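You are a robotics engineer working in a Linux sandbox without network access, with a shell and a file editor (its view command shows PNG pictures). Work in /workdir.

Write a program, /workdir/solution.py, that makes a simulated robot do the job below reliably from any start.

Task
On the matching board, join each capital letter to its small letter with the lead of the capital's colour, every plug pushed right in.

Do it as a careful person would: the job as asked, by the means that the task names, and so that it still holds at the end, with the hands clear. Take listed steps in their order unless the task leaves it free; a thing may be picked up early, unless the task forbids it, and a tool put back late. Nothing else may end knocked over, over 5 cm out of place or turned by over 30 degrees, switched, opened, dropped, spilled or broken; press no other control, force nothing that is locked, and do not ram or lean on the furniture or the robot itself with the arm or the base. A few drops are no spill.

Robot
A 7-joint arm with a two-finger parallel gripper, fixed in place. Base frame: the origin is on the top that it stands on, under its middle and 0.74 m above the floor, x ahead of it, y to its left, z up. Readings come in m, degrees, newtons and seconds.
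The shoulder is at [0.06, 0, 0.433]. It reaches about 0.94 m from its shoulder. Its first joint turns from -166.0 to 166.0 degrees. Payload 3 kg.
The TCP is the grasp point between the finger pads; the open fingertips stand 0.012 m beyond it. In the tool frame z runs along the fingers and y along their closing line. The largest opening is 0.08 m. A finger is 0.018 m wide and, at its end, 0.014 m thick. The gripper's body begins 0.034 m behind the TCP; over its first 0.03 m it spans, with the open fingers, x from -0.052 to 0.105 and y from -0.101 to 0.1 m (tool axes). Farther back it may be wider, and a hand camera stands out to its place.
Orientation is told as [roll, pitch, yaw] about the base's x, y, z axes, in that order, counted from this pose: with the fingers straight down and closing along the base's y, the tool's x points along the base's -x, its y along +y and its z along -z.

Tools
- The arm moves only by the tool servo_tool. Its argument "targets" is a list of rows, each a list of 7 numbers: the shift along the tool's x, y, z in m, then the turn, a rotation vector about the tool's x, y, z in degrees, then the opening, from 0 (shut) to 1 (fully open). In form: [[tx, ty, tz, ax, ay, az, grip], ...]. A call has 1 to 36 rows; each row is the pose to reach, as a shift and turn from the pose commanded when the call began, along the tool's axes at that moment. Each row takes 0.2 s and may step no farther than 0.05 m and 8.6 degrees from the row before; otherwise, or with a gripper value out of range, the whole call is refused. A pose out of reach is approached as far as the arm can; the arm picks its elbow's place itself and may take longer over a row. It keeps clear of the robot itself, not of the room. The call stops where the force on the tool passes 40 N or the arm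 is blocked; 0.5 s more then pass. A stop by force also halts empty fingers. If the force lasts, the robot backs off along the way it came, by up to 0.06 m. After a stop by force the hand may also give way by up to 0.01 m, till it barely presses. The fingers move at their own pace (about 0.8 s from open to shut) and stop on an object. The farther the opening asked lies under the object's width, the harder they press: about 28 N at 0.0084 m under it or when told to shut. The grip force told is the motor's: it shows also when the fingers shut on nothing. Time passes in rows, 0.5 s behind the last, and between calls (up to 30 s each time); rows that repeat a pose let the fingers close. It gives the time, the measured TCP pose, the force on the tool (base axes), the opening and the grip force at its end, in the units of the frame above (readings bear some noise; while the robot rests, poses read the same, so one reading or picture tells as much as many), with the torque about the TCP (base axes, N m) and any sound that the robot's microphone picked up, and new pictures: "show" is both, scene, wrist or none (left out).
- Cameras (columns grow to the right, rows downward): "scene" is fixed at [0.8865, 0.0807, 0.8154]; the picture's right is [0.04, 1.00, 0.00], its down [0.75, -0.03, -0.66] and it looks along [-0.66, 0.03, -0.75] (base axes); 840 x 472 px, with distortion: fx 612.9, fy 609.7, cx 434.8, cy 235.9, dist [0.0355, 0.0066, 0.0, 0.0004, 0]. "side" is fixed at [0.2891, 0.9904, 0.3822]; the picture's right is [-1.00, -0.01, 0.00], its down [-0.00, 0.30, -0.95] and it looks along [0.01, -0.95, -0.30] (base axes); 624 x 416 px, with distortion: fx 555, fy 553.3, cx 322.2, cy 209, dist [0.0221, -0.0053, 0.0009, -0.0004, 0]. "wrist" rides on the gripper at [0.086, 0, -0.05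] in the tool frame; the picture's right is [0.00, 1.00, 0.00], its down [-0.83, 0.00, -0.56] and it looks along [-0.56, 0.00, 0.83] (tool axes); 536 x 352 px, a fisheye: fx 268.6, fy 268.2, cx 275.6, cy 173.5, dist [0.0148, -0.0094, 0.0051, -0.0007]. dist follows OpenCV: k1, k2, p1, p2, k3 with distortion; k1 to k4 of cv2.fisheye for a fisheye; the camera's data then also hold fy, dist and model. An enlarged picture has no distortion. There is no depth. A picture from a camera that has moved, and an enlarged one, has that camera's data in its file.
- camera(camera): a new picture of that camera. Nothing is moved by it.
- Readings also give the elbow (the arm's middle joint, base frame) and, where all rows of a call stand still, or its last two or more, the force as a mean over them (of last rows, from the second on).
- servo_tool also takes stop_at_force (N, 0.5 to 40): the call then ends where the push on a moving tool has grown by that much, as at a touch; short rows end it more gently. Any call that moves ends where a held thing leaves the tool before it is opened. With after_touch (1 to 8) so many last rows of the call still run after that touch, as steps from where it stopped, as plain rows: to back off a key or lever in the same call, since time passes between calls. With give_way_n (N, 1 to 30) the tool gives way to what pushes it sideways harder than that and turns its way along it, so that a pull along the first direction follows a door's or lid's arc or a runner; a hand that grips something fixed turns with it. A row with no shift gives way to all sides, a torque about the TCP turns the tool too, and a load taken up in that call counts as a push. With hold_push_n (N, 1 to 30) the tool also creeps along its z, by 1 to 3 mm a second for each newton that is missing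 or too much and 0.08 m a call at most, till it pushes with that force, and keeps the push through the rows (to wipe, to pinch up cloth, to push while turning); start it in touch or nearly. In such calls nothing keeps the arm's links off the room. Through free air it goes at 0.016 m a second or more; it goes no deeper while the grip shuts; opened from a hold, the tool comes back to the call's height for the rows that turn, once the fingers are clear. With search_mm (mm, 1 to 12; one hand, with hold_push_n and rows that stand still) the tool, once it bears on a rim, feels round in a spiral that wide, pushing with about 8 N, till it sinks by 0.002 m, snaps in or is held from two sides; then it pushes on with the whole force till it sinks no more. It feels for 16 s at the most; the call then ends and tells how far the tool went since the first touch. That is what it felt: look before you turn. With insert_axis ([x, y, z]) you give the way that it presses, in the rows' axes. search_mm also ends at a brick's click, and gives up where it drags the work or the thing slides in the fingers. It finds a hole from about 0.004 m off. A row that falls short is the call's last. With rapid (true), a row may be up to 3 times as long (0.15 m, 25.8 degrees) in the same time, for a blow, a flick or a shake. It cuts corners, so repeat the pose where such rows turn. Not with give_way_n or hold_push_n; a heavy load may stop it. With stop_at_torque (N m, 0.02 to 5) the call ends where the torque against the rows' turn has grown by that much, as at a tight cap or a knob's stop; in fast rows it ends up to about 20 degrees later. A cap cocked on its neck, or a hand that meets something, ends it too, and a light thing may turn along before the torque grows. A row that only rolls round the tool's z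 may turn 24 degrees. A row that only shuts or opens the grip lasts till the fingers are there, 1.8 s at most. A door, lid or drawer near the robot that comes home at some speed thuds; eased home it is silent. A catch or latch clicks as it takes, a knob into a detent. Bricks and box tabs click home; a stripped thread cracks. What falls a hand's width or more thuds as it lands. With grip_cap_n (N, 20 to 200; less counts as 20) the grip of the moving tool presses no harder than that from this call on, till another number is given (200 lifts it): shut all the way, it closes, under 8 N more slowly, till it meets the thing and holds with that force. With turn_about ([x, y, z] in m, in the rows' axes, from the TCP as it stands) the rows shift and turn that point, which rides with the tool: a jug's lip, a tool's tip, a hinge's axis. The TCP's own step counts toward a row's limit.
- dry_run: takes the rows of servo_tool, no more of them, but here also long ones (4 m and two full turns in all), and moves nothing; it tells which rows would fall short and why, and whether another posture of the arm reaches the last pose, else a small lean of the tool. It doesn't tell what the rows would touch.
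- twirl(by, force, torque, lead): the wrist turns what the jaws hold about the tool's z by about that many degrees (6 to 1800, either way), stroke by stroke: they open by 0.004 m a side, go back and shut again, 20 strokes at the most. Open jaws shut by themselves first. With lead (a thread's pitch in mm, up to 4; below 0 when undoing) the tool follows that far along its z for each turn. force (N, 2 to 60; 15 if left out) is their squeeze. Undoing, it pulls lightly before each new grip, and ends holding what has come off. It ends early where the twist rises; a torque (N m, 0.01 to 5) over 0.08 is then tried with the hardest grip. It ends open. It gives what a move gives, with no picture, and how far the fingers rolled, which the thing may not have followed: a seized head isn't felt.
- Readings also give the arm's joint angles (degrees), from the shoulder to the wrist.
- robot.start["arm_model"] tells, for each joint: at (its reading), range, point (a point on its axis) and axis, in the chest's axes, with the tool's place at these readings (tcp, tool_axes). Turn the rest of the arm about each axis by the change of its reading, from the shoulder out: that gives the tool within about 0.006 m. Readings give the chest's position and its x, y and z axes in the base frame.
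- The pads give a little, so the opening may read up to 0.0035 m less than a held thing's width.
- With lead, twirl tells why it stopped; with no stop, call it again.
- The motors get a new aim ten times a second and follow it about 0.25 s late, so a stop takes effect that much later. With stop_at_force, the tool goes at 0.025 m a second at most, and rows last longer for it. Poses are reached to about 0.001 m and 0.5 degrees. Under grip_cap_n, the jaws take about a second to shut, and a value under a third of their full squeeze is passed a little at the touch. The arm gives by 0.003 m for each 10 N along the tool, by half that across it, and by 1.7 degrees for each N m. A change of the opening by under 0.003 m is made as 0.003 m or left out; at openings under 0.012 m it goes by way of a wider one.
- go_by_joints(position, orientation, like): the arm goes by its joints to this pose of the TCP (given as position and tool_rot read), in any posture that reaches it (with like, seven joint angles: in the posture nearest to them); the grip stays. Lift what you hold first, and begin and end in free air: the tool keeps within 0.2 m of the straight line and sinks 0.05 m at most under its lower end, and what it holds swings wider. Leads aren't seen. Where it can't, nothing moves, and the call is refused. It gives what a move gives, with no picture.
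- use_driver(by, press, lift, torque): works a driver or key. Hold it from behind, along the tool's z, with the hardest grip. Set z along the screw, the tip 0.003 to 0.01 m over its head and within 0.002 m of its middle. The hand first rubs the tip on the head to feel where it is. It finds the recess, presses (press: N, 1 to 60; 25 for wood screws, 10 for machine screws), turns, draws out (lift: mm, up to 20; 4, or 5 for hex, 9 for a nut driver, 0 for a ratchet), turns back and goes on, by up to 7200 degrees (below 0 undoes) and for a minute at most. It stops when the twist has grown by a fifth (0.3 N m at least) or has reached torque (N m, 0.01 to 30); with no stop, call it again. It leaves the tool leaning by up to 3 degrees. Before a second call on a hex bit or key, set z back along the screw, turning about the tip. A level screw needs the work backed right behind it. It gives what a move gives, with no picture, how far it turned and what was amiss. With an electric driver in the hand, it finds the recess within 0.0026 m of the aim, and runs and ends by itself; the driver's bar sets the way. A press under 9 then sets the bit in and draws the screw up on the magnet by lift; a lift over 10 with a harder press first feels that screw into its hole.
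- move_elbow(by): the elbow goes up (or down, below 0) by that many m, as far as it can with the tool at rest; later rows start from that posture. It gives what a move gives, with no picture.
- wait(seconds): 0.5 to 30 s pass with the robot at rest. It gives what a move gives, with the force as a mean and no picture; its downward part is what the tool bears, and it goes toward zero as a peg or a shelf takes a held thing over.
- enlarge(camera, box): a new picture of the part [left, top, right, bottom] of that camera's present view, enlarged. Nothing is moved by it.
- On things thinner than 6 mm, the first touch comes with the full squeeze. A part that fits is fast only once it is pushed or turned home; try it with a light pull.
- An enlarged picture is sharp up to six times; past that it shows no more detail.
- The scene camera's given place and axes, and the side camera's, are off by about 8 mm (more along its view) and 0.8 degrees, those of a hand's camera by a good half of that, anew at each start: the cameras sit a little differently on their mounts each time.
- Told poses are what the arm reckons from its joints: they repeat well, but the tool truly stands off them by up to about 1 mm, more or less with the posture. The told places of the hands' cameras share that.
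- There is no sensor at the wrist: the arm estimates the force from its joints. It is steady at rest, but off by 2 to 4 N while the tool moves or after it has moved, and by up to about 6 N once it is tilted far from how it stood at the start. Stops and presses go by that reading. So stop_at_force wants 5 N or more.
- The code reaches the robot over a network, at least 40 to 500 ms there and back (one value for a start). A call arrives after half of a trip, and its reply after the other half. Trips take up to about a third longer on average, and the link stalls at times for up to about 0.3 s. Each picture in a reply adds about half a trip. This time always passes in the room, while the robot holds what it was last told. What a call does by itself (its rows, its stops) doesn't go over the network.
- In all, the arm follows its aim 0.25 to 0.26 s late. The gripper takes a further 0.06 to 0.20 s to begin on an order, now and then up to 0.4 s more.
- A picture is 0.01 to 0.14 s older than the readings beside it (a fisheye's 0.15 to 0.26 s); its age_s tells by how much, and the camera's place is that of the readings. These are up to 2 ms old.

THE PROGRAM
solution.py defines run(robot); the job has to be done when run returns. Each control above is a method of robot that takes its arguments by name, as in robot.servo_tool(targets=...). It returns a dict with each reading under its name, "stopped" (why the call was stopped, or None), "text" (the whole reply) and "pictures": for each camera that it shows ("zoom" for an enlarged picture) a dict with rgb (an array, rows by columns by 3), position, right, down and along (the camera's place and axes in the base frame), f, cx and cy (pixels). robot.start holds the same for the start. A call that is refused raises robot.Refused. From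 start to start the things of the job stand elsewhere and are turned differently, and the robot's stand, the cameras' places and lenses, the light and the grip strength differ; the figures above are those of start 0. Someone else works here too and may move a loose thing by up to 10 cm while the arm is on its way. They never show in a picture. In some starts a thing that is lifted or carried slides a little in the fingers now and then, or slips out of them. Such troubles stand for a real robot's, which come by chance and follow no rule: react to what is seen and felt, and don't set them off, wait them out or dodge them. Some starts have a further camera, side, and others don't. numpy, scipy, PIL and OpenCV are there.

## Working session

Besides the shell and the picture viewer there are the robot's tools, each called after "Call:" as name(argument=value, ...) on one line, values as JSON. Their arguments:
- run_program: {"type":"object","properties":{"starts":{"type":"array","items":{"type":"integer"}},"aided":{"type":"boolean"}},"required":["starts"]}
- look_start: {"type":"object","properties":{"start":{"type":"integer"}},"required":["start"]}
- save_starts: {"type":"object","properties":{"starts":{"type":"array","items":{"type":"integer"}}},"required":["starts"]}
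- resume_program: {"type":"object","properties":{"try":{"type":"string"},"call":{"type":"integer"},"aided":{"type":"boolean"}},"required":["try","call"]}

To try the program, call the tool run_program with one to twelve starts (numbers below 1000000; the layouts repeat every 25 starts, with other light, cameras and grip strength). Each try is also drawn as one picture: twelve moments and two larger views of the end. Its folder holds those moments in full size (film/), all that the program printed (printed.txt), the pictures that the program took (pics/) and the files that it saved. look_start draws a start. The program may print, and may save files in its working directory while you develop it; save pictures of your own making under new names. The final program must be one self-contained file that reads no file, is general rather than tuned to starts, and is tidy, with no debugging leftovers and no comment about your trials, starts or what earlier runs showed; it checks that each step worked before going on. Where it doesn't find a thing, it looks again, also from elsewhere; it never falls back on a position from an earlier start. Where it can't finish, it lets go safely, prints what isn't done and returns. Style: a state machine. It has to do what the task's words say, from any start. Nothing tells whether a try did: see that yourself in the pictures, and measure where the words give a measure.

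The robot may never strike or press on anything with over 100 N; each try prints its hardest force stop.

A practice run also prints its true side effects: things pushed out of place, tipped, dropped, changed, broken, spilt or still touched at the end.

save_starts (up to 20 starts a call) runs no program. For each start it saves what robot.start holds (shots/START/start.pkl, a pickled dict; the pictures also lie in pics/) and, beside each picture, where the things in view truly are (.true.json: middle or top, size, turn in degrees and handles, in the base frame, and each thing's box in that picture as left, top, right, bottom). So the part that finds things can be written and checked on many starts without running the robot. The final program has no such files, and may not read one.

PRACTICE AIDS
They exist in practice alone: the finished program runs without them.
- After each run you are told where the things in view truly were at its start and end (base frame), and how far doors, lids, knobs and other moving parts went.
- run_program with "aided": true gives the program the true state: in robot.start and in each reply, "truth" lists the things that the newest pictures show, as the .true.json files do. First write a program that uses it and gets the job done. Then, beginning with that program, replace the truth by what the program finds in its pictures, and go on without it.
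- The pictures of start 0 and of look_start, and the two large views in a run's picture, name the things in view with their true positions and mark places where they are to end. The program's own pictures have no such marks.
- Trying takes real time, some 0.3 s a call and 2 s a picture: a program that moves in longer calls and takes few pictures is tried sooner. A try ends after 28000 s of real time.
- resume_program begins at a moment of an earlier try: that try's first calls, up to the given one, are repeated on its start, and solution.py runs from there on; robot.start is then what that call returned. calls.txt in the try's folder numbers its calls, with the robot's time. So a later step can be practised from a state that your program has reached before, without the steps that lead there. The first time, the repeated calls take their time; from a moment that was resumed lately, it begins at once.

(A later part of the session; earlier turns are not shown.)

```bash
cd /workdir && cat dev/parts/40_print.py dev/parts/50_plugs.py
```

```text
# ----------------------------------------------------------------------------- letters and colours

def glyph(ink):
    """A letter's largest blot, cut to its outline and scaled to a square, as a unit vector."""
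    count, labels, stats, _ = cv2.connectedComponentsWithStats(ink.astype(np.uint8))
    if count < 2:
        return np.zeros(24 * 24)
    biggest = 1 + stats[1:, cv2.CC_STAT_AREA].argmax()
    left, top, width, height = stats[biggest, :4]
    blot = (labels[top:top + height, left:left + width] == biggest).astype(np.float32)
    scaled = cv2.GaussianBlur(cv2.resize(blot, (24, 24), interpolation=cv2.INTER_AREA), (0, 0), 1.2).ravel()
    return unit(scaled - scaled.mean())


def model_glyph(letter):
    canvas = np.zeros((160, 160), np.uint8)
    cv2.putText(canvas, letter, (30, 120), cv2.FONT_HERSHEY_SIMPLEX, 4, 1, 15)
    return glyph(canvas)


def read_row(pictures, board, sockets, letters):
    """The socket, among those of one row, that each of the letters is printed beside."""
    likeness = np.zeros((len(letters), len(sockets)))
    for picture in pictures:
        for k, index in enumerate(sockets):
            middle = SOCKETS[index][:2] + [0.0, np.sign(SOCKETS[index][1]) * 0.028]
            patch = board.face(picture, middle, [0.019, 0.0185], 0.0005)
            border = np.concatenate([patch[:, :3], patch[:, -3:]], 1).reshape(-1, 3)
            contrast = np.linalg.norm(patch - np.median(border, axis=0), axis=-1)
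            seen = glyph(contrast > 0.5 * np.percentile(contrast, 95))
            likeness[:, k] += [seen @ model_glyph(letter) for letter in letters]
    return [sockets[k] for k in linear_sum_assignment(-likeness)[1]]


class Palette:
    """The capitals' colours, by which the leads are told from each other and from the table."""

    def __init__(self, pictures, board, capitals):
        patches = [[board.face(picture, SOCKETS[index][:2] + [side, 0.0], [0.004, 0.006], 0.001)
                    for picture in pictures for side in (-0.018, 0.018)] for index in capitals]
        self.colours = np.median(chroma(np.array(patches)).reshape(len(capitals), -1, 2), axis=1)
        self.wood = np.median([wood_colour(picture) for picture in pictures], axis=0)

    def share(self, rgb, lead):
        """From 0 to 1: how much each pixel has this lead's colour rather than any other."""
        own = self.colours[lead]
        others = np.vstack([np.delete(self.colours, lead, 0), self.wood, [0.0, 0.0], [0.0, 0.0]])
        toward = (own - others) / ((own - others) ** 2).sum(1, keepdims=True)
        progress = (chroma(rgb) @ toward.T - (others * toward).sum(1)).min(-1)
        return np.clip(2.0 * progress - 0.4, 0.0, 1.0).astype(np.float32)

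    def tiles_fit(self, picture, board, capitals):
        """Whether the picture shows the capitals' tiles where this board has them."""
        shares = []
        for lead, index in enumerate(capitals):
            corners = board.at([[SOCKETS[index][0] + u, v, 0.0] for u in (-0.021, 0.021) for v in (0.016, 0.066)])
            shares += list(self.share(picture.sample(corners[None])[0], lead)[picture.shows(corners)])
        return len(shares) >= 3 and np.mean(np.array(shares) > 0.4) > 0.65

    def mask(self, picture, lead):
        if lead not in picture.masks:
            picture.masks[lead] = self.share(cv2.GaussianBlur(picture.rgb, (0, 0), 0.7), lead)
        return picture.masks[lead]


def wood_colour(picture):
    colour = chroma(picture.rgb[::4, ::4]).reshape(-1, 2)
    warm = (colour[:, 1] > 0.09) & (colour[:, 1] < 0.27) & (colour[:, 0] > 0.0)
    return np.median(colour[warm], axis=0) if warm.sum() > 100 else np.array([0.07, 0.14])

# ----------------------------------------------------------------------------- plugs

@dataclass
class Plug:
    lead: int
    middle: np.ndarray      # of the barrel
    axis: np.ndarray        # toward the pin

    def at(self, back):
        """The point on the axis that lies this far behind the shoulder."""
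        return self.middle + np.multiply.outer(BARREL / 2 - np.asarray(back), self.axis)

    @property
    def tip(self):
        return self.at(-PIN)

    @property
    def dip(self):
        return np.degrees(np.arcsin(-self.axis[2]))

    def nudged(self, change):
        return Plug(self.lead, self.middle + change[:3], unit(self.axis + np.cross(change[3:6], self.axis)))

    def seen_from(self, pose):
        return Plug(self.lead, pose.local(self.middle), self.axis @ pose.axes)

    def carried_by(self, pose):
        return Plug(self.lead, pose.at(self.middle), pose.axes @ self.axis)


def stencil():
    """Rows of (back, across, weight): where a plug shows its colour, and where it doesn't."""
    along = np.linspace(0.002, BARREL - 0.002, 7)
    groups = [(along, (-0.0038, 0.0, 0.0038), 0.75), (along, (-0.0085, 0.0085), -0.45),
              ((-0.0035, -0.007), (-0.003, 0.0, 0.003), -0.4),
              (BARREL + np.array([0.003, 0.007, 0.012]), (-0.001, 0.001), 0.25),
              (BARREL + np.array([0.005, 0.009]), (-0.006, 0.006), -0.2)]
    return np.array([(back, across, weight / len(backs) / len(acrosses))
                     for backs, acrosses, weight in groups for back in backs for across in acrosses])


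STENCIL = stencil()


def likeness(picture, mask, middles, axes):
    """From 0 to 1: how much the mask looks like a plug at each of these poses."""
    across = np.cross(axes, middles - picture.place)
    across /= np.linalg.norm(across, axis=1, keepdims=True)
    points = (middles[:, None] + axes[:, None] * (BARREL / 2 - STENCIL[:, :1]) + across[:, None] * STENCIL[:, 1:2])
    values = np.concatenate([picture.sample(points[k:k + 20000], mask) for k in range(0, len(points), 20000)])
    return values @ STENCIL[:, 2] * picture.shows(middles)


def spot_plugs(picture, mask, lead, board, tile):
    """The plugs that one picture shows, taken to lie flat on the table or the board, best first."""
    size = picture.place[2] / picture.f
    core = cv2.blur(mask, (max(int(0.007 / size), 1),) * 2)
    stride = max(int(0.0015 / size), 1)
    pixels = np.argwhere(core[::stride, ::stride] > 0.45)[:, ::-1] * stride
    raised = picture.on_level(pixels, BOARD_HEIGHT + PLUG_RADIUS)
    seeds = np.where(board.gap(raised)[:, None] < 0, raised, picture.on_level(pixels, PLUG_RADIUS))
    off_tile = np.abs(board.local(picture.on_level(pixels, BOARD_HEIGHT))[:, :2] - tile) > TILE_HALF
    seeds = seeds[off_tile.any(1) & (np.abs(board.gap(seeds)) > 0.002)]
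    if not len(seeds):
        return []
    turns = np.array([heading(angle) for angle in range(0, 360, 12)])
    middles, axes = np.repeat(seeds, len(turns), 0), np.tile(turns, (len(seeds), 1))
    scores = likeness(picture, mask, middles, axes)
    found = []
    while len(found) < 4 and scores.max() > 0.4:
        best = scores.argmax()
        found.append(Plug(lead, middles[best], axes[best]))
        scores[segment_gap(middles, *found[-1].at([-0.005, BARREL + RELIEF])) < 0.0075] = 0.0
    return found


def outline(plug, picture, swell=0.0):
    """Points on the plug's outline as the picture has it, and the way out of the plug at each."""
    across = unit(np.cross(plug.axis, plug.middle - picture.place))
    near = np.cross(plug.axis, across)
    reach = (picture.place - plug.middle) @ near
    backs = np.concatenate([np.linspace(0.0015, BARREL - 0.0015, 14), BARREL + np.array([0.003, 0.005, 0.007])])
    radii = np.where(backs < BARREL, PLUG_RADIUS, 0.004 - 0.125 * (backs - BARREL)) + swell
    points, normals = [], []
    for side in (-1, 1):
        lean = radii[:, None] / reach
        points.append(plug.at(backs) + radii[:, None] * (side * across * np.sqrt(1 - lean ** 2) + near * lean))
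        normals.append(np.tile(side * across, (len(backs), 1)))
    shares = np.array([-0.8, -0.65, -0.5, 0.5, 0.65, 0.8])[:, None]
    behind = np.sign((plug.at(0.0) - picture.place) @ plug.axis)
    points.append(plug.at(-swell) + 0.0054 * (shares * across + behind * np.sqrt(1 - shares ** 2) * near))
    normals.append(np.tile(plug.axis, (len(shares), 1)))
    return np.concatenate(points), np.concatenate(normals)


def edges_near(picture, mask, points, normals, reach):
    """Where the mask ends, nearest to each point along its normal: pixels, their normals, and which were found."""
    steps = np.linspace(-reach, reach, 41)
    probes = points[:, None] + normals[:, None] * steps[:, None]
    profile = picture.sample(probes, mask) - 0.5
    falls = (profile[:, :-1] > 0) & (profile[:, 1:] <= 0)
    k = np.where(falls, np.abs(steps[:-1]), np.inf).argmin(1)
    rows = np.arange(len(points))
    part = profile[rows, k] / np.maximum(profile[rows, k] - profile[rows, k + 1], 1e-6)
    pixels = picture.project(points + normals * (steps[k] + part * (steps[1] - steps[0]))[:, None])
    out = picture.project(points + 0.001 * normals) - picture.project(points)
    return pixels, out / np.linalg.norm(out, axis=1, keepdims=True), falls.any(1) & picture.shows(points)


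def fit_plug(plug, views, reaches=(0.004, 0.002, 0.001), doubt=lambda plug: []):
    """The pose whose outline fits the (picture, mask) views best, and the share of the outline that is met.

    doubt(plug) gives further errors, in standard deviations, for what the views leave open.
    """
    start, x = plug, np.zeros(7)
    for reach in reaches:
        edges = [edges_near(picture, mask, *outline(start.nudged(x), picture, x[6]), reach) for picture, mask in views]

        def misses(x):
            moved = start.nudged(x)
            return np.concatenate([((picture.project(outline(moved, picture, x[6])[0]) - pixels) * out).sum(1)
                                   * np.where(found, picture.pixel_size(start.middle), 0.0)
                                   for (picture, _), (pixels, out, found) in zip(views, edges)])

        def errors(x):
            scaled = misses(x) / (0.15 * reach)
            return np.concatenate([scaled / (1 + (scaled / 2) ** 2) ** 0.35, x[:3] / 0.02, x[3:6] / 0.5,
                                   [x[6] / 0.0002], doubt(start.nudged(x))])

        x = least_squares(errors, x, x_scale=[0.001] * 3 + [0.05] * 3 + [0.001], max_nfev=12, ftol=1e-3).x
    found = np.concatenate([found for _, _, found in edges])
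    return start.nudged(x), np.mean(found & (np.abs(misses(x)) < 0.0005))


def locate_plugs(views, lead, board, tile):
    """The lead's plugs that all these (picture, mask) views show, in space, plainest first."""
    found = []
    for picture, mask in views:
        for flat in spot_plugs(picture, mask, lead, board, tile):
            sight = unit(flat.middle - picture.place)
            if any(np.linalg.norm(np.cross(plug.middle - picture.place, sight)) < 0.006 for _, plug in found):
                continue
            side = unit(np.cross(flat.axis, sight))
            tries = [(flat.middle + sight * (z - flat.middle[2]) / sight[2], heading(azimuth(flat.axis), dip))
                     for z in np.arange(0.004, 0.09, 0.003) for dip in range(-30, 61, 10)]
            middles, axes = np.array(tries).transpose(1, 0, 2)
            axes = axes - np.outer(axes @ side, side)
            axes /= np.linalg.norm(axes, axis=1, keepdims=True)
            scores = np.mean([likeness(p, m, middles, axes) for p, m in views], axis=0)
            best = (scores - 0.05 * np.abs(axes[:, 2]) - 1.5 * middles[:, 2]).argmax()
            plug, met = fit_plug(Plug(lead, middles[best], axes[best]), views)
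            score = min(likeness(p, m, plug.middle[None], plug.axis[None])[0] for p, m in views)
            if met > 0.4 and score > 0.4 and plug.middle[2] > 0.0:
                found.append((score + met, plug))
    return [plug for _, plug in sorted(found, key=lambda entry: -entry[0])]


def rim(back, size, offsets, side=1):
    """Points on the near (or far) half of a ring round the plug: back, across, toward the eye, and their normal."""
    return np.array([(back, sign * off, side * np.sqrt(size ** 2 - off ** 2), 1.0, 0.0) for off in offsets for sign in (-1, 1)])


def flanks(backs, sizes):
    return np.array([(back, sign * size, 0.0, 0.0, sign) for back, size in zip(backs, sizes) for sign in (-1, 1)])


NEAR_RIM, FAR_RIM = (rim(0.0, FACE_RADIUS, np.linspace(0.0023, 0.0046, 8), side) for side in (1, -1))
RIM_AT_PIN, PIN_FOOT = (rim(0.0, size, np.linspace(0.0002, 0.0014, 4)) for size in (FACE_RADIUS, PIN_RADIUS))
BACK_RIM = rim(BARREL, FACE_RADIUS, [*np.linspace(0.0003, 0.0042, 6), *np.linspace(0.0045, 0.0049, 4)])
FLANKS = flanks([*np.linspace(0.0015, 0.009, 7), 0.031, 0.033, 0.035], [PLUG_RADIUS] * 7 + [0.0036, 0.0034, 0.0031])


def find_held(guess, hand, view):
    """The plug between the fingers, near where it was last known to be; or None.

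    It pivots toward the camera or away, which shows only in the bow of its rims and in its size.
    So each pivot is tried, with the slide, offset and distance that suit the picture's edges best.
    """
    picture, mask = view
    side, eye = hand.axes[:, 1], picture.place
    depth = np.cross(side, guess.axis)
    middles = np.array([guess.middle + slide * guess.axis + off * side
                        for slide in np.arange(-0.012, 0.0121, 0.0005) for off in np.arange(-0.003, 0.0031, 0.0005)])
    scores = likeness(picture, mask, middles, np.tile(guess.axis, (len(middles), 1)))
    if scores.max() < 0.5:
        return None
    start = middles[scores > scores.max() - 0.03].mean(0) + BARREL / 2 * guess.axis
    smooth = np.sqrt(cv2.GaussianBlur(picture.rgb, (0, 0), 0.7))
    slide, offset, distance, pivot, skew = range(5)

    def poses(x):
        shoulders = start + x[:, [slide]] * guess.axis + x[:, [offset]] * side
        axes = unit(guess.axis + np.tan(x[:, [pivot]]) * depth + x[:, [skew]] * side)
        return shoulders + x[:, [distance]] * unit(shoulders - eye), axes

    def edge(shoulders, axes, rows):
        across = unit(np.cross(axes, shoulders - eye))
        points = shoulders[:, None] + rows[:, :3] @ np.stack([-axes, across, np.cross(axes, across)], 1)
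        out = 0.00008 * rows[:, 3:] @ np.stack([axes, across], 1)
        return np.sqrt(np.linalg.norm(picture.sample(points + out, smooth) - picture.sample(points - out, smooth), axis=-1))

    def front(*pose):
        facing = ((eye - pose[0]) * pose[1]).sum(1, keepdims=True) > 0
        return (np.maximum(edge(*pose, NEAR_RIM), facing * edge(*pose, FAR_RIM)).mean(1)
                + 0.5 * np.where(facing, edge(*pose, PIN_FOOT), edge(*pose, RIM_AT_PIN)).mean(1))

    def body(*pose):
        strayed = (pose[0] - GRIP_BACK * pose[1] - guess.at(GRIP_BACK)) @ depth
        return edge(*pose, FLANKS).mean(1) + 0.9 * edge(*pose, BACK_RIM).mean(1) - 0.1 * np.log1p((strayed / 0.001) ** 2)

    x = np.zeros((101, 5))
    x[:, pivot] = np.linspace(-0.5, 0.5, len(x))
    for score, part, span, count in ((front, slide, 0.003, 61), (body, offset, 0.0008, 17), (body, distance, 0.012, 49),
                                     (body, skew, 0.04, 21), (body, offset, 0.0003, 13), (front, slide, 0.0001, 11),
                                     (body, distance, 0.003, 31), (body, skew, 0.008, 9), (body, offset, 0.0001, 7),
                                     (body, distance, 0.0004, 9)):
        tries = np.repeat(x[:, None], count, 1)
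        tries[:, :, part] += np.linspace(-span, span, count)
        x = tries[np.arange(len(x)), score(*poses(tries.reshape(-1, 5))).reshape(len(x), count).argmax(1)]
    shoulders, axes = poses(x)
    best = ndimage.gaussian_filter1d(front(shoulders, axes) + body(shoulders, axes), 0.8).argmax()
    return Plug(guess.lead, shoulders[best] - BARREL / 2 * axes[best], axes[best])


def standing_height(lead, board, index, view):
    """How far the shoulder of the plug in a socket stands over the board; None if no plug is seen to stand there."""
    up, foot = board.axes[:, 2], board.socket(index)
    middles = foot + np.outer(BARREL / 2 + np.arange(-0.002, PIN, 0.0005), up)
    scores = likeness(*view, middles, np.tile(-up, (len(middles), 1)))
    if scores.max() < 0.45:
        return None
    plug, met = fit_plug(Plug(lead, middles[scores.argmax()], -up), [view], (0.003, 0.0015, 0.0008),
                         lambda p: [*np.cross(p.at(0.0) - foot, up) / 0.0002, *np.cross(p.axis, up) / 0.01])
    return (plug.at(0.0) - foot) @ up if met > 0.35 else None
```

```bash
cd /workdir && cat dev/parts/55_joints.py dev/parts/60_arm.py dev/parts/70_plan.py
```

```text
# ----------------------------------------------------------------------------- postures

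class Joints:
    """The arm's chain of joints, for telling ahead which postures a path will take it through."""

    def __init__(self, start):
        model = start['arm_model']
        chest = Frame(np.array(start['chest position']), np.array(start['chest axes']).T)
        self.zero = np.radians(model['at'])
        self.low, self.high = np.radians(model['range']).T
        self.points, self.axes = chest.at(model['point']), np.array(model['axis']) @ chest.axes.T
        self.tool = Frame(chest.at(model['tcp']), chest.axes @ np.array(model['tool_axes']).T)

    def chain(self, angles):
        """The tool's pose, and a point on each joint's axis with that axis."""
        turn, shift, points, axes = np.eye(3), np.zeros(3), np.zeros((7, 3)), np.zeros((7, 3))
        for k, own in enumerate(turned(self.axes * (angles - self.zero)[:, None])):
            points[k], axes[k] = turn @ self.points[k] + shift, turn @ self.axes[k]
            turn = turn @ own
            shift = points[k] - turn @ self.points[k]
        return Frame(turn @ self.tool.place + shift, turn @ self.tool.axes), points, axes

    def rates(self, angles):
        """The tool's pose, and how it and the elbow's height change with each joint."""
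        tool, points, axes = self.chain(angles)
        rise = np.cross(axes, points[3] - points)[:, 2] * (np.arange(7) < 3)
        return tool, np.vstack([np.cross(axes, tool.place - points).T, 0.3 * axes.T]), rise

    def solve(self, angles, pose):
        """The posture for a pose close by, with the least motion of the joints; or None."""
        for _ in range(8):
            tool, rates, _ = self.rates(angles)
            error = np.append(pose.place - tool.place, 0.3 * Rotation.from_matrix(pose.axes @ tool.axes.T).as_rotvec())
            if np.linalg.norm(error) < 0.001:
                return angles
            for _ in range(2):
                step = rates.T @ np.linalg.solve(rates @ rates.T + 1e-4 * np.eye(6), error)
                rates = rates * ((angles + step > self.low) & (angles + step < self.high))
            angles = np.clip(angles + step, self.low, self.high)
        return None

    def elbow_up(self, angles):
        """The posture that comes of raising the elbow as far as it goes, with the tool at rest."""
        pose, before = self.chain(angles)[0], None
        for _ in range(60):
            _, rates, rise = self.rates(angles)
            way = np.linalg.svd(rates)[2][-1]
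            way = way * np.sign(way @ rise)
            if before is not None and way @ before < 0 or self.margin(angles + 0.07 * way) < 0.0:
                break
            moved = self.solve(angles + 0.07 * way, pose)
            if moved is None:
                break
            angles, before = moved, way
        return angles

    def margin(self, angles):
        return np.degrees(np.minimum(angles - self.low, self.high - angles).min())

    def clearance(self, angles):
        """How far the forearm and the wrist are from the things on the table and from the robot's own foot."""
        _, points, axes = self.chain(angles)
        wrist = points[5] + np.outer([-0.08, 0.0, 0.08], axes[5])
        balls = np.concatenate([wrist, wrist - 0.12 * axes[4]])
        return min(balls[:, 2].min() - 0.015, stand_gap(balls).min()) - LINK_RADIUS

# ----------------------------------------------------------------------------- the arm

def hand_axes(yaw, lean):
    """Fingers down, camera toward yaw + 180 degrees; the hand leans away from that side by lean."""
    return Rotation.from_euler('yz', [lean, yaw], degrees=True).as_matrix() @ TOOL_DOWN


def yaw_of(pose):
    return azimuth(pose.axes[:, 1]) - 90.0


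def bearing(point):
    return azimuth(point - SHOULDER)


def radius(point):
    return np.linalg.norm(level(point - SHOULDER))


def lifted(pose, height=0.0):
    """The pose at this height or higher, and far enough from the shoulder for the arm to fold to it."""
    pose = pose.shifted(max(height - pose.place[2], 0.0) * UP)
    while np.linalg.norm(pose.at([0, 0, -WRIST]) - SHOULDER) < 0.32 or radius(pose.place) < 0.22:
        pose = pose.shifted(0.01 * heading(bearing(pose.place)))
    return pose


def swing(start, goal, other_way=False, upright=False):
    """Poses from start to goal, the hand turning about the vertical the way its last joint allows."""
    ends = [bearing(pose.place) + wrap(yaw_of(pose) - bearing(pose.place) - 35.0) + 35.0 for pose in (start, goal)]
    if other_way:
        ends[1] -= 360.0 * np.sign(ends[1] - ends[0])
    leans = [Rotation.from_matrix(turned(-np.radians(yaw) * UP) @ pose.axes @ TOOL_DOWN).as_rotvec()
             for yaw, pose in zip(ends, (start, goal))]
    count = int(max(3, abs(ends[1] - ends[0]) / 30.0, np.linalg.norm(goal.place - start.place) / 0.1)) + 1
    poses = []
    for part in np.arange(1, count) / count:
        lean = leans[0] + part * (leans[1] - leans[0])
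        if upright:
            lean = leans[0] * max(1 - count * part, 0) + leans[1] * max(1 - count * (1 - part), 0)
        axes = turned(np.radians(ends[0] + part * (ends[1] - ends[0])) * UP) @ turned(lean) @ TOOL_DOWN
        poses.append(lifted(Frame(start.place + part * (goal.place - start.place), axes)))
    return poses + [goal]


def viewpoint(target, distance, yaw, lean):
    """The hand's pose from which its camera looks straight at the target."""
    axes = hand_axes(yaw, lean)
    return Frame(target - axes @ (distance * EYE.axes[:, 2] + EYE.place), axes)


class Path:
    """Straight moves through some poses, measured in steps of at most this length and this turn."""

    def __init__(self, poses, length, degrees):
        turns = Rotation.from_matrix([pose.axes for pose in poses])
        self.places = np.array([pose.place for pose in poses])
        steps = np.maximum(np.linalg.norm(np.diff(self.places, axis=0), axis=1) / length,
                           np.degrees((turns[:-1].inv() * turns[1:]).magnitude()) / degrees)
        self.marks = np.concatenate([[0.0], np.cumsum(steps + 1e-6)])
        self.turns, self.steps = Slerp(self.marks, turns), self.marks[-1]

    def at(self, steps):
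        steps = np.minimum(steps, self.steps)
        places = np.column_stack([np.interp(steps, self.marks, self.places[:, k]) for k in range(3)])
        return [Frame(*pose) for pose in zip(places, self.turns(steps).as_matrix())]


class Arm:
    """Moves and pictures.  Every move is reckoned from the pose last measured."""

    def __init__(self, robot):
        self.robot = robot
        self.joints = Joints(robot.start)
        self.lens = robot.start['pictures']['wrist']
        self.mount = np.zeros(6)
        self.bias = np.zeros(3)     # from the arm's readings to the camera's
        self.opening = robot.start['finger_gap']
        self.note(robot.start)

    def note(self, reply):
        self.reply = reply
        axes = Rotation.from_euler('xyz', reply['tool_rot'], degrees=True).as_matrix() @ TOOL_DOWN
        self.pose = Frame(reply['position'] + self.bias, axes)
        self.angles = np.radians(reply['joint angles'])
        return reply

    @property
    def gap(self):
        return self.reply['finger_gap']

    def rows(self, poses):
        grip = float(np.clip(self.opening / WIDEST, 0.0, 1.0))
        return [[*map(float, self.pose.local(pose.place)),
                 *map(float, Rotation.from_matrix(self.pose.axes.T @ pose.axes).as_rotvec(degrees=True)), grip]
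                for pose in poses]

    def ease(self, *legs):
        """How easily the arm would go these ways, raising its elbow before each: 1 with room to spare, 0 not at all."""
        angles, pose, ease = self.angles, self.pose, 1.0
        for leg in filter(None, legs):
            angles, path = self.joints.elbow_up(angles), Path([pose, *leg], 0.1, 20.0)
            for pose in path.at(np.union1d(np.arange(1.0, path.steps), path.marks[1:])):
                angles = self.joints.solve(angles, pose)
                if angles is None:
                    return 0.0
                ease = min(ease, 0.1 + self.joints.margin(angles) / 10.0, self.joints.clearance(angles) / 0.015)
        return max(ease, 0.0)

    def route(self, before, after, allowed=lambda path: True):
        """The easiest way through the poses before, round to the first of those after, and its ease with the rest."""
        best = None, 0.0
        for other_way, upright in product((False, True), repeat=2):
            path = [*before, *swing(before[-1], after[0], other_way, upright)]
            ease = self.ease(path, after[1:]) * (0.6 if other_way else 1.0) if allowed(path) else 0.0
            if ease > best[1]:
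                best = path, ease
            if ease > 0.6:
                break
        return best

    def raise_elbow(self):
        if np.abs(self.joints.elbow_up(self.angles) - self.angles).max() > 0.15:
            self.note(self.robot.move_elbow(by=0.4))

    def take(self, path, step=0.04):
        """Goes a way from route.  False if the arm doesn't get there."""
        self.raise_elbow()
        if not self.follow(path, step) or not self.pose.near(path[-1], 0.015, 3.0):
            return False
        self.raise_elbow()
        return True

    def follow(self, poses, step=0.04, rest=1, **guard):
        """Goes through the poses, starting and ending each call gently.  False if it was stopped on the way."""
        path = Path([self.pose, *poses], step, 7.5)
        calls = int(np.ceil(path.steps / 22))
        count = int(np.ceil(path.steps / calls))
        paces = np.ones(count) if count < 4 else np.concatenate([[0.35, 0.7], np.ones(count - 2), [0.7, 0.35]])
        for call in range(calls):
            parts = np.append(np.cumsum(paces) / paces.sum(), np.ones(rest if call == calls - 1 else 0))
            poses = path.at((call + parts) * path.steps / calls)
            if self.note(self.robot.servo_tool(targets=self.rows(poses), **guard))['stopped']:
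                return False
            if not self.pose.near(poses[-1], 0.02, 4.0):
                return False
        return True

    def feel(self, poses, force=8.0, step=0.005):
        """Goes slowly and stops at a touch.  True if nothing was touched."""
        return self.follow(poses, step, rest=1, stop_at_force=force)

    def settle(self, pose, distance=0.0003):
        for _ in range(3):
            if self.pose.near(pose, distance, 0.4) or not self.feel([pose], 12.0):
                break

    def grip(self, opening):
        self.opening = opening
        self.note(self.robot.servo_tool(targets=self.rows([self.pose] * 2)))

    def travel(self, goal):
        """Takes the empty hand to a pose in free air, over the top of everything on the table."""
        if self.pose.near(goal, 0.002, 1.0):
            return True
        if self.pose.near(goal, 0.15, 25.0) and min(self.pose.place[2], goal.place[2]) > 0.16 and self.ease([goal]):
            return self.follow([goal], rest=2)
        height = min(TRAVEL_HEIGHT, max(self.pose.place[2], goal.place[2]) + 0.1)
        after = [lifted(goal, height), goal]
        path, _ = self.route([lifted(self.pose, height)], after)
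        if path is None and self.unwind():
            path, _ = self.route([self.pose], after)
        if path is None:
            return False
        self.raise_elbow()
        return self.follow([*path, goal], rest=2)

    def unwind(self):
        """Goes by the joints to a plain posture, with the fingers down."""
        self.follow([lifted(self.pose, TRAVEL_HEIGHT + 0.1)])
        ahead = float(np.clip(bearing(self.pose.place), -70.0, 70.0))
        place = level(SHOULDER, 0.35) + 0.42 * heading(ahead)
        try:
            self.note(self.robot.go_by_joints(position=place.tolist(), orientation=[0.0, 0.0, ahead],
                                              like=[ahead, -10.0, 0.0, 140.0, 0.0, 50.0, 0.0]))
        except self.robot.Refused:
            return False
        return True

    def look(self, points):
        """An enlarged picture of the hand camera that takes in these points, as far as it can."""
        eye = Frame(self.pose.at(EYE.place), self.pose.axes @ EYE.axes)
        local = Frame(eye.at(self.mount[:3]), eye.axes @ turned(self.mount[3:])).local(np.reshape(points, (-1, 3)))
        flat = np.clip(local[:, :2] / np.maximum(local[:, 2:], 1e-3), -1.5, 1.5)
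        corners = np.array([[[x, y] for y in (flat[:, 1].min(), flat[:, 1].max())]
                            for x in (flat[:, 0].min(), flat[:, 0].max())])
        off = np.maximum(np.linalg.norm(corners, axis=-1, keepdims=True), 1e-9)
        pixels = [self.lens['cx'], self.lens['cy']] + self.lens['f'] * corners * np.arctan(off) / off
        size = np.array(self.lens['rgb'].shape[1::-1])
        low = np.clip([pixels[0, :, 0].max(), pixels[:, 0, 1].max()], 0, size - 40)
        high = np.clip([pixels[1, :, 0].min(), pixels[:, 1, 1].min()], low + 40, size)
        reply = self.robot.enlarge(camera='wrist', box=[int(v) for v in (*low, *high)])
        picture = Picture(reply['pictures']['zoom'], self.mount)
        axes = picture.told_axes @ EYE.axes.T
        pose = Frame(picture.told_place - axes @ EYE.place, axes)
        self.bias, self.pose = self.bias + pose.place - self.pose.place, pose
        return picture

# ----------------------------------------------------------------------------- room for the hand

def lattice(xs, ys, zs):
    return np.stack(np.meshgrid(xs, ys, zs), -1).reshape(-1, 3)


def finger_points(opening):
    ys = opening / 2 + np.array([0.0, 0.005, 0.01, 0.014])
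    pads = lattice([-0.009, -0.003, 0.003, 0.009], [*ys, *-ys], [0.012, 0.007, 0.002, -0.008])
    ys = opening / 2 + np.array([0.002, 0.014, 0.026])
    return np.concatenate([pads, lattice([-0.0105, 0.0105], [*ys, *-ys], [-0.02, -0.03])])


def body_points():
    span = np.linspace(-0.101, 0.101, 19)
    ring = np.array([heading(angle) for angle in range(0, 360, 30)])
    corners = [(0.091, -0.084), (0.109, -0.070), (0.096, -0.0515), (0.076, -0.064), (0.06, -0.08), (0.045, -0.09)]
    camera = np.concatenate([np.linspace(*side, 5, endpoint=False) for side in zip(corners, corners[1:])])
    return np.concatenate([
        lattice([-0.019, 0.0, 0.019], span, [-0.036]), lattice([-0.024, 0.024], span[::2], [-0.06, -0.085]),
        lattice([-0.052, -0.04], [-0.018, -0.006, 0.006, 0.018], [-0.048, -0.058, -0.07, -0.085]),
        [(x, y, z) for x, z in camera for y in (-0.0125, 0.0125)],
        *[ring * size - [0, 0, back] for size, back in ((0.046, 0.112), (0.05, 0.15), (0.06, 0.19), (0.06, 0.24))]])


BODY = body_points()


def table_outline(picture):
    """The lowest and highest corner of the wooden top, as far as the picture shows it."""
    grid = Grid((-0.2, -0.9), (0.9, 0.9), 0.005)
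    points = grid.points(0.0)
    wood = wood_colour(picture)
    warm = (chroma(picture.sample(points)) @ wood / (wood @ wood) > 0.68) & picture.shows(points)
    labels, count = ndimage.label(ndimage.binary_opening(warm, iterations=3))
    top = labels == 1 + np.bincount(labels.ravel(), minlength=2)[1:].argmax()
    x, y = np.ma.array(grid.x, mask=~top), np.ma.array(grid.y, mask=~top)
    return np.array([[np.ma.median(x.min(0)), np.ma.median(y.min(1))], [np.ma.median(x.max(0)), np.ma.median(y.max(1))]])


@dataclass
class Room:
    """What the hand has to keep clear of."""
    board: Board
    table: np.ndarray
    seated: dict = field(default_factory=dict)      # socket: lead

    def clearance(self, points):
        gaps = [box_gap(self.board.local(points), np.append(BOARD_MIDDLE, -0.05), np.append(BOARD_HALF, 0.05)),
                stand_gap(points)]
        for index in self.seated:
            foot = self.board.socket(index)
            gaps.append(segment_gap(points, foot, foot + (BARREL + RELIEF - 0.004) * UP) - PLUG_RADIUS)
        return min(gap.min() for gap in gaps)

    def stands(self, plug, eye=None):
        """Whether a plug that was seen (from eye alone, if given) is one of those in the sockets."""
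        axes = [self.board.socket(index) + np.outer([0.0, 0.015, 0.03], UP) for index in self.seated]
        return any(segment_gap(axis, plug.middle, plug.middle if eye is None else eye).min() < 0.012 for axis in axes)

    def support(self, point):
        return self.board.place[2] if self.board.gap(point) < 0 else 0.0

    def table_margin(self, points):
        return min((points[..., :2] - self.table[0]).min(), (self.table[1] - points[..., :2]).min())


class Clutter:
    """Where the leads lie on the table, as all of the pictures that take in a place show it."""

    def __init__(self, pictures, palette, board, grid):
        self.grid, self.plugs = grid, []
        points = grid.points(CORD_RADIUS)
        seen = np.array([picture.shows(points) for picture in pictures])
        self.leads = []
        for lead in range(len(palette.colours)):
            shares = np.array([picture.sample(points, palette.mask(picture, lead)) for picture in pictures])
            lying = (np.where(seen, shares, 1.0).min(0) > 0.3) & seen.any(0) & (board.gap(points) > 0.004)
            labels, _ = ndimage.label(ndimage.binary_dilation(lying, iterations=2))
            spans = [0] + [np.hypot(r.stop - r.start, c.stop - c.start) for r, c in ndimage.find_objects(labels)]
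            self.leads.append(lying & (np.array(spans)[labels] * grid.step > 0.035))

    def distances(self, leads):
        free = ~np.any([self.leads[lead] for lead in leads], axis=0)
        return cv2.distanceTransform(free.astype(np.uint8), cv2.DIST_L2, 5) * self.grid.step

    def cords(self, lead):
        """Places on the lead's cord, each with the way that it runs there."""
        cells = np.argwhere(self.leads[lead]) * self.grid.step + self.grid.low
        left, found = cells, []
        while len(left):
            near = cells[np.linalg.norm(cells - left[0], axis=1) < 0.009]
            left = left[np.linalg.norm(left - left[0], axis=1) > 0.012]
            if len(near) > 8:
                spread, ways = np.linalg.eigh(np.cov(near.T))
                if spread[0] < 0.0019 ** 2 and spread[1] > 0.004 ** 2:
                    found.append((level(near.mean(0), CORD_RADIUS), level(ways[:, 1])))
        return found


# ----------------------------------------------------------------------------- planning

@dataclass
class Grasp:
    pose: Frame
    opening: float
    cost: float
    plug: Plug              # for a grasp of the cord, only its place and direction
    by_cord: bool

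    @property
    def approach(self):
        """From where the hand last looks, down to the grasp."""
        outward = heading(bearing(self.pose.place)) * np.clip(0.30 - radius(self.pose.place), 0.0, 0.05)
        return [self.pose.shifted(0.06 * UP + outward), self.pose.shifted(0.02 * UP), self.pose]


def finger_drop(lean):
    """How far the leaning fingers reach below the TCP."""
    return 0.009 * abs(np.sin(np.radians(lean))) + 0.012 * np.cos(np.radians(lean))


def pinch(point, yaw, lean, support):
    return Frame(level(point, max(point[2], support + finger_drop(lean))), hand_axes(yaw, lean))


def awkwardness(pose):
    """0 for a pose that the arm takes easily, about 1 where it hardly can."""
    wrist = pose.at([0, 0, -WRIST])
    outward = heading(bearing(pose.place))
    folded = (0.36 - np.linalg.norm(wrist - SHOULDER)) / 0.07
    bent_back = (pose.axes[:, 2] @ outward - 0.5) / 0.21
    cramped = (0.21 - radius(pose.place) + 0.07 * pose.axes[:, 2] @ outward) / 0.06
    return max(folded, bent_back, cramped, (radius(wrist) - 0.62) / 0.1, 0.0)


def pressed_flat(plug, room):
    """How the plug will lie once the leaning hand has pressed its rising cord down."""
    support = room.support(plug.tip)
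    if plug.tip[2] > support + 0.0075 or not -5.0 < plug.dip < 28.0 or room.support(plug.at(0.07)) != support:
        return plug
    axis = heading(azimuth(plug.axis))
    return Plug(plug.lead, level(plug.tip - (PIN + BARREL / 2) * axis, support + PLUG_RADIUS), axis)


def grasps(room, clutter, lead, plugs):
    """The ways to take the lead that there is room for, best first.

    The best is from behind a plug, leaning so that it can go straight to its socket.  Any
    other grasp of a plug, or at last of the cord, only serves to lay it down somewhere better.
    """
    strangers = clutter.distances([other for other in range(len(clutter.leads)) if other != lead])
    anything = clutter.distances(range(len(clutter.leads)))
    found = []

    def offer(point, yaw, lean, opening, cost, plug, by_cord=False):
        grasp = Grasp(pinch(point, yaw, lean, room.support(point)), opening, cost, plug, by_cord)
        effort = awkwardness(grasp.pose)
        if effort > 1.3 or grasp.pose.at(BODY)[:, 2].min() < 0.004:
            return
        fingers = finger_points(opening)
        hand = np.concatenate([fingers, BODY])
        clear = room.clearance(np.concatenate([pose.at(BODY) for pose in grasp.approach]))
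        if clear < 0.003 or room.clearance(grasp.pose.shifted(0.004 * UP).at(fingers)) < 0.003:
            return
        points = grasp.pose.at(hand)
        low = points[points[:, 2] < grasp.pose.place[2] + 0.02]
        jaws = point + np.outer(np.linspace(-0.5, 0.5, 9) * opening, grasp.pose.axes[:, 1])
        loose = [segment_gap(np.concatenate([low, jaws]), *other.at([-0.004, BARREL + 0.004])).min() - PLUG_RADIUS
                 for other in clutter.plugs if other is not plug]
        treads = points[:len(fingers)][points[:len(fingers), 2] < 0.005]
        loose += [clutter.grid.read(anything, treads, 0.05).min(initial=0.05),
                  clutter.grid.read(strangers, jaws, 0.05).min()]
        if min(loose) > 0.001:
            grasp.cost += 1.5 * effort ** 2 + max(1 - clear / 0.015, 0) + max(1 - min(loose) / 0.005, 0)
            found.append(grasp)

    for plug in plugs:
        flat, ahead = pressed_flat(plug, room), azimuth(plug.axis)
        for slant in (0, -12, 12, -24, 24, -40, 40, -55, 55):
            opening = (2 * PLUG_RADIUS + 0.018 * abs(np.sin(np.radians(slant)))) / np.cos(np.radians(slant)) + 0.011
            lean = min(PICK_LEAN, GRIP_ANGLE - flat.dip)
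            if abs(slant) < 30 and lean + flat.dip > PICK_LEAN - 3:
                offer(flat.at(GRIP_BACK), ahead + 180 + slant, lean, opening, abs(slant) / 20, plug)
            for side, lean in product((180, 0), (35, 20, 0, -15, -30)):
                offer(plug.middle, ahead + side + slant, lean, opening,
                      4.0 + abs(slant) / 20 + (side == 0) / 2 + abs(lean - 10) / 60, plug)
    if not found or min(grasp.cost for grasp in found) > 7.0:
        for point, way in clutter.cords(lead):
            ends = [(np.linalg.norm(plug.at(BARREL + RELIEF + 0.02) - point), plug) for plug in plugs]
            distance, plug = min(ends, key=lambda end: end[0], default=(0.1, None))
            ahead = azimuth(way if plug is None else way * np.sign(way @ (plug.middle - point)))
            for slant, side, lean in product((0, -30, 30), (180, 0), (20, 0, -20)):
                offer(point, ahead + side + slant, lean, 0.014 + abs(slant) * 0.0003,
                      7.0 + 15 * distance + abs(slant) / 30 + (side == 0) / 2 + abs(lean) / 60,
                      Plug(lead, point, heading(ahead)), True)
    return sorted(found, key=lambda grasp: grasp.cost)


def berth_cost(room, grid, strangers, middle, way):
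    """How poor a place this is for a plug to lie in until it is taken to its socket."""
    pose = pinch(middle - (GRIP_BACK - BARREL / 2) * way, azimuth(way) + 180, PICK_LEAN, 0.0)
    margin = room.table_margin(middle + np.outer([0.03, -0.1], way))
    clear = room.clearance(pose.at(BODY))
    crowd = grid.read(strangers, middle + np.outer([0.03, 0.0, -0.04, -0.09], way), 0.1).min()
    return (2 * awkwardness(pose) ** 2 + 3 * max(1 - margin / 0.09, 0) ** 2 + 10 * (margin < 0.02)
            + 2 * max(1 - clear / 0.035, 0) ** 2 + 2 * max(1 - crowd / 0.05, 0) ** 2)


def trail_way(room, clutter, lead, index):
    """The direction from a socket in which to leave its lead's other plug lying."""
    strangers = clutter.distances([other for other in range(len(clutter.leads)) if other != lead])
    socket = room.board.socket(index)
    empty = np.array([room.board.socket(k) for k in range(len(SOCKETS)) if k != index and k not in room.seated])

    def cost(way):
        cord = socket + np.outer(np.linspace(0.12, TETHER, 8), way)
        crossed = np.mean(clutter.grid.read(strangers, cord, 0.1) < 0.015)
        covered = (segment_gap(empty, socket, cord[-1]) < 0.02).sum()
        cramped = max(1 - box_gap(cord, STAND_MIDDLE, STAND_HALF).min() / 0.04, 0)
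        return berth_cost(room, clutter.grid, strangers, cord[-1], way) + crossed + 0.3 * covered + 2 * cramped

    return min((heading(angle) for angle in range(0, 360, 4)), key=cost)


def berths(room, clutter, lead, start, anchor):
    """Good places (middle, way) to lay a plug down in, that is now at start, best first."""
    strangers = clutter.distances([other for other in range(len(clutter.leads)) if other != lead])
    found = []
    for middle in Grid(room.table[0] + 0.06, room.table[1] - 0.06, 0.04).points(PLUG_RADIUS).reshape(-1, 3):
        distance = np.linalg.norm(level(middle - start))
        if distance > 0.4 or room.board.gap(middle) < 0.05 or not 0.24 < radius(middle) < 0.6:
            continue
        if anchor is not None and np.linalg.norm(level(middle - anchor)) > TETHER + 0.01:
            continue
        trail = azimuth(middle - (start if anchor is None else anchor))
        for turn in (0, -25, 25, -50, 50):
            way = heading(trail + turn)
            cost = berth_cost(room, clutter.grid, strangers, middle, way) + abs(turn) / 80 + 3 * abs(distance - 0.2)
            found.append((cost, middle, way))
    return [(middle, way) for _, middle, way in sorted(found, key=lambda entry: entry[0])]


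def upright(held, board, index, turn, height):
    """The pose that holds the plug's tip this high over a socket, the hand leaning off over the small letters."""
    behind = unit(np.cross(held.axis, np.cross([0.0, 0.0, -1.0], held.axis)))
    down, back = -board.axes[:, 2], board.axes @ heading(turn - 90.0)
    axes = np.column_stack([down, back, np.cross(down, back)]) @ np.array([held.axis, behind, np.cross(held.axis, behind)])
    return Frame(board.socket(index) - height * down - axes @ held.tip, axes)


def insertion_turns(room, held, index):
    """The ways (cost, turn) that the hand has room to lean in while it pushes this plug home, best first."""
    found = []
    for turn in (0, -5, 5, -10, 10, -20, 20, -30, 30, -45, 45):
        hand = upright(held, room.board, index, turn, -PIN).at(np.concatenate([BODY, finger_points(0.026)]))
        clear = min(room.clearance(hand), hand[:, 2].min() - 0.004)
        if clear > 0.001:
            found.append((abs(turn) / 50 + max(1 - clear / 0.005, 0), turn))
    return sorted(found)
```

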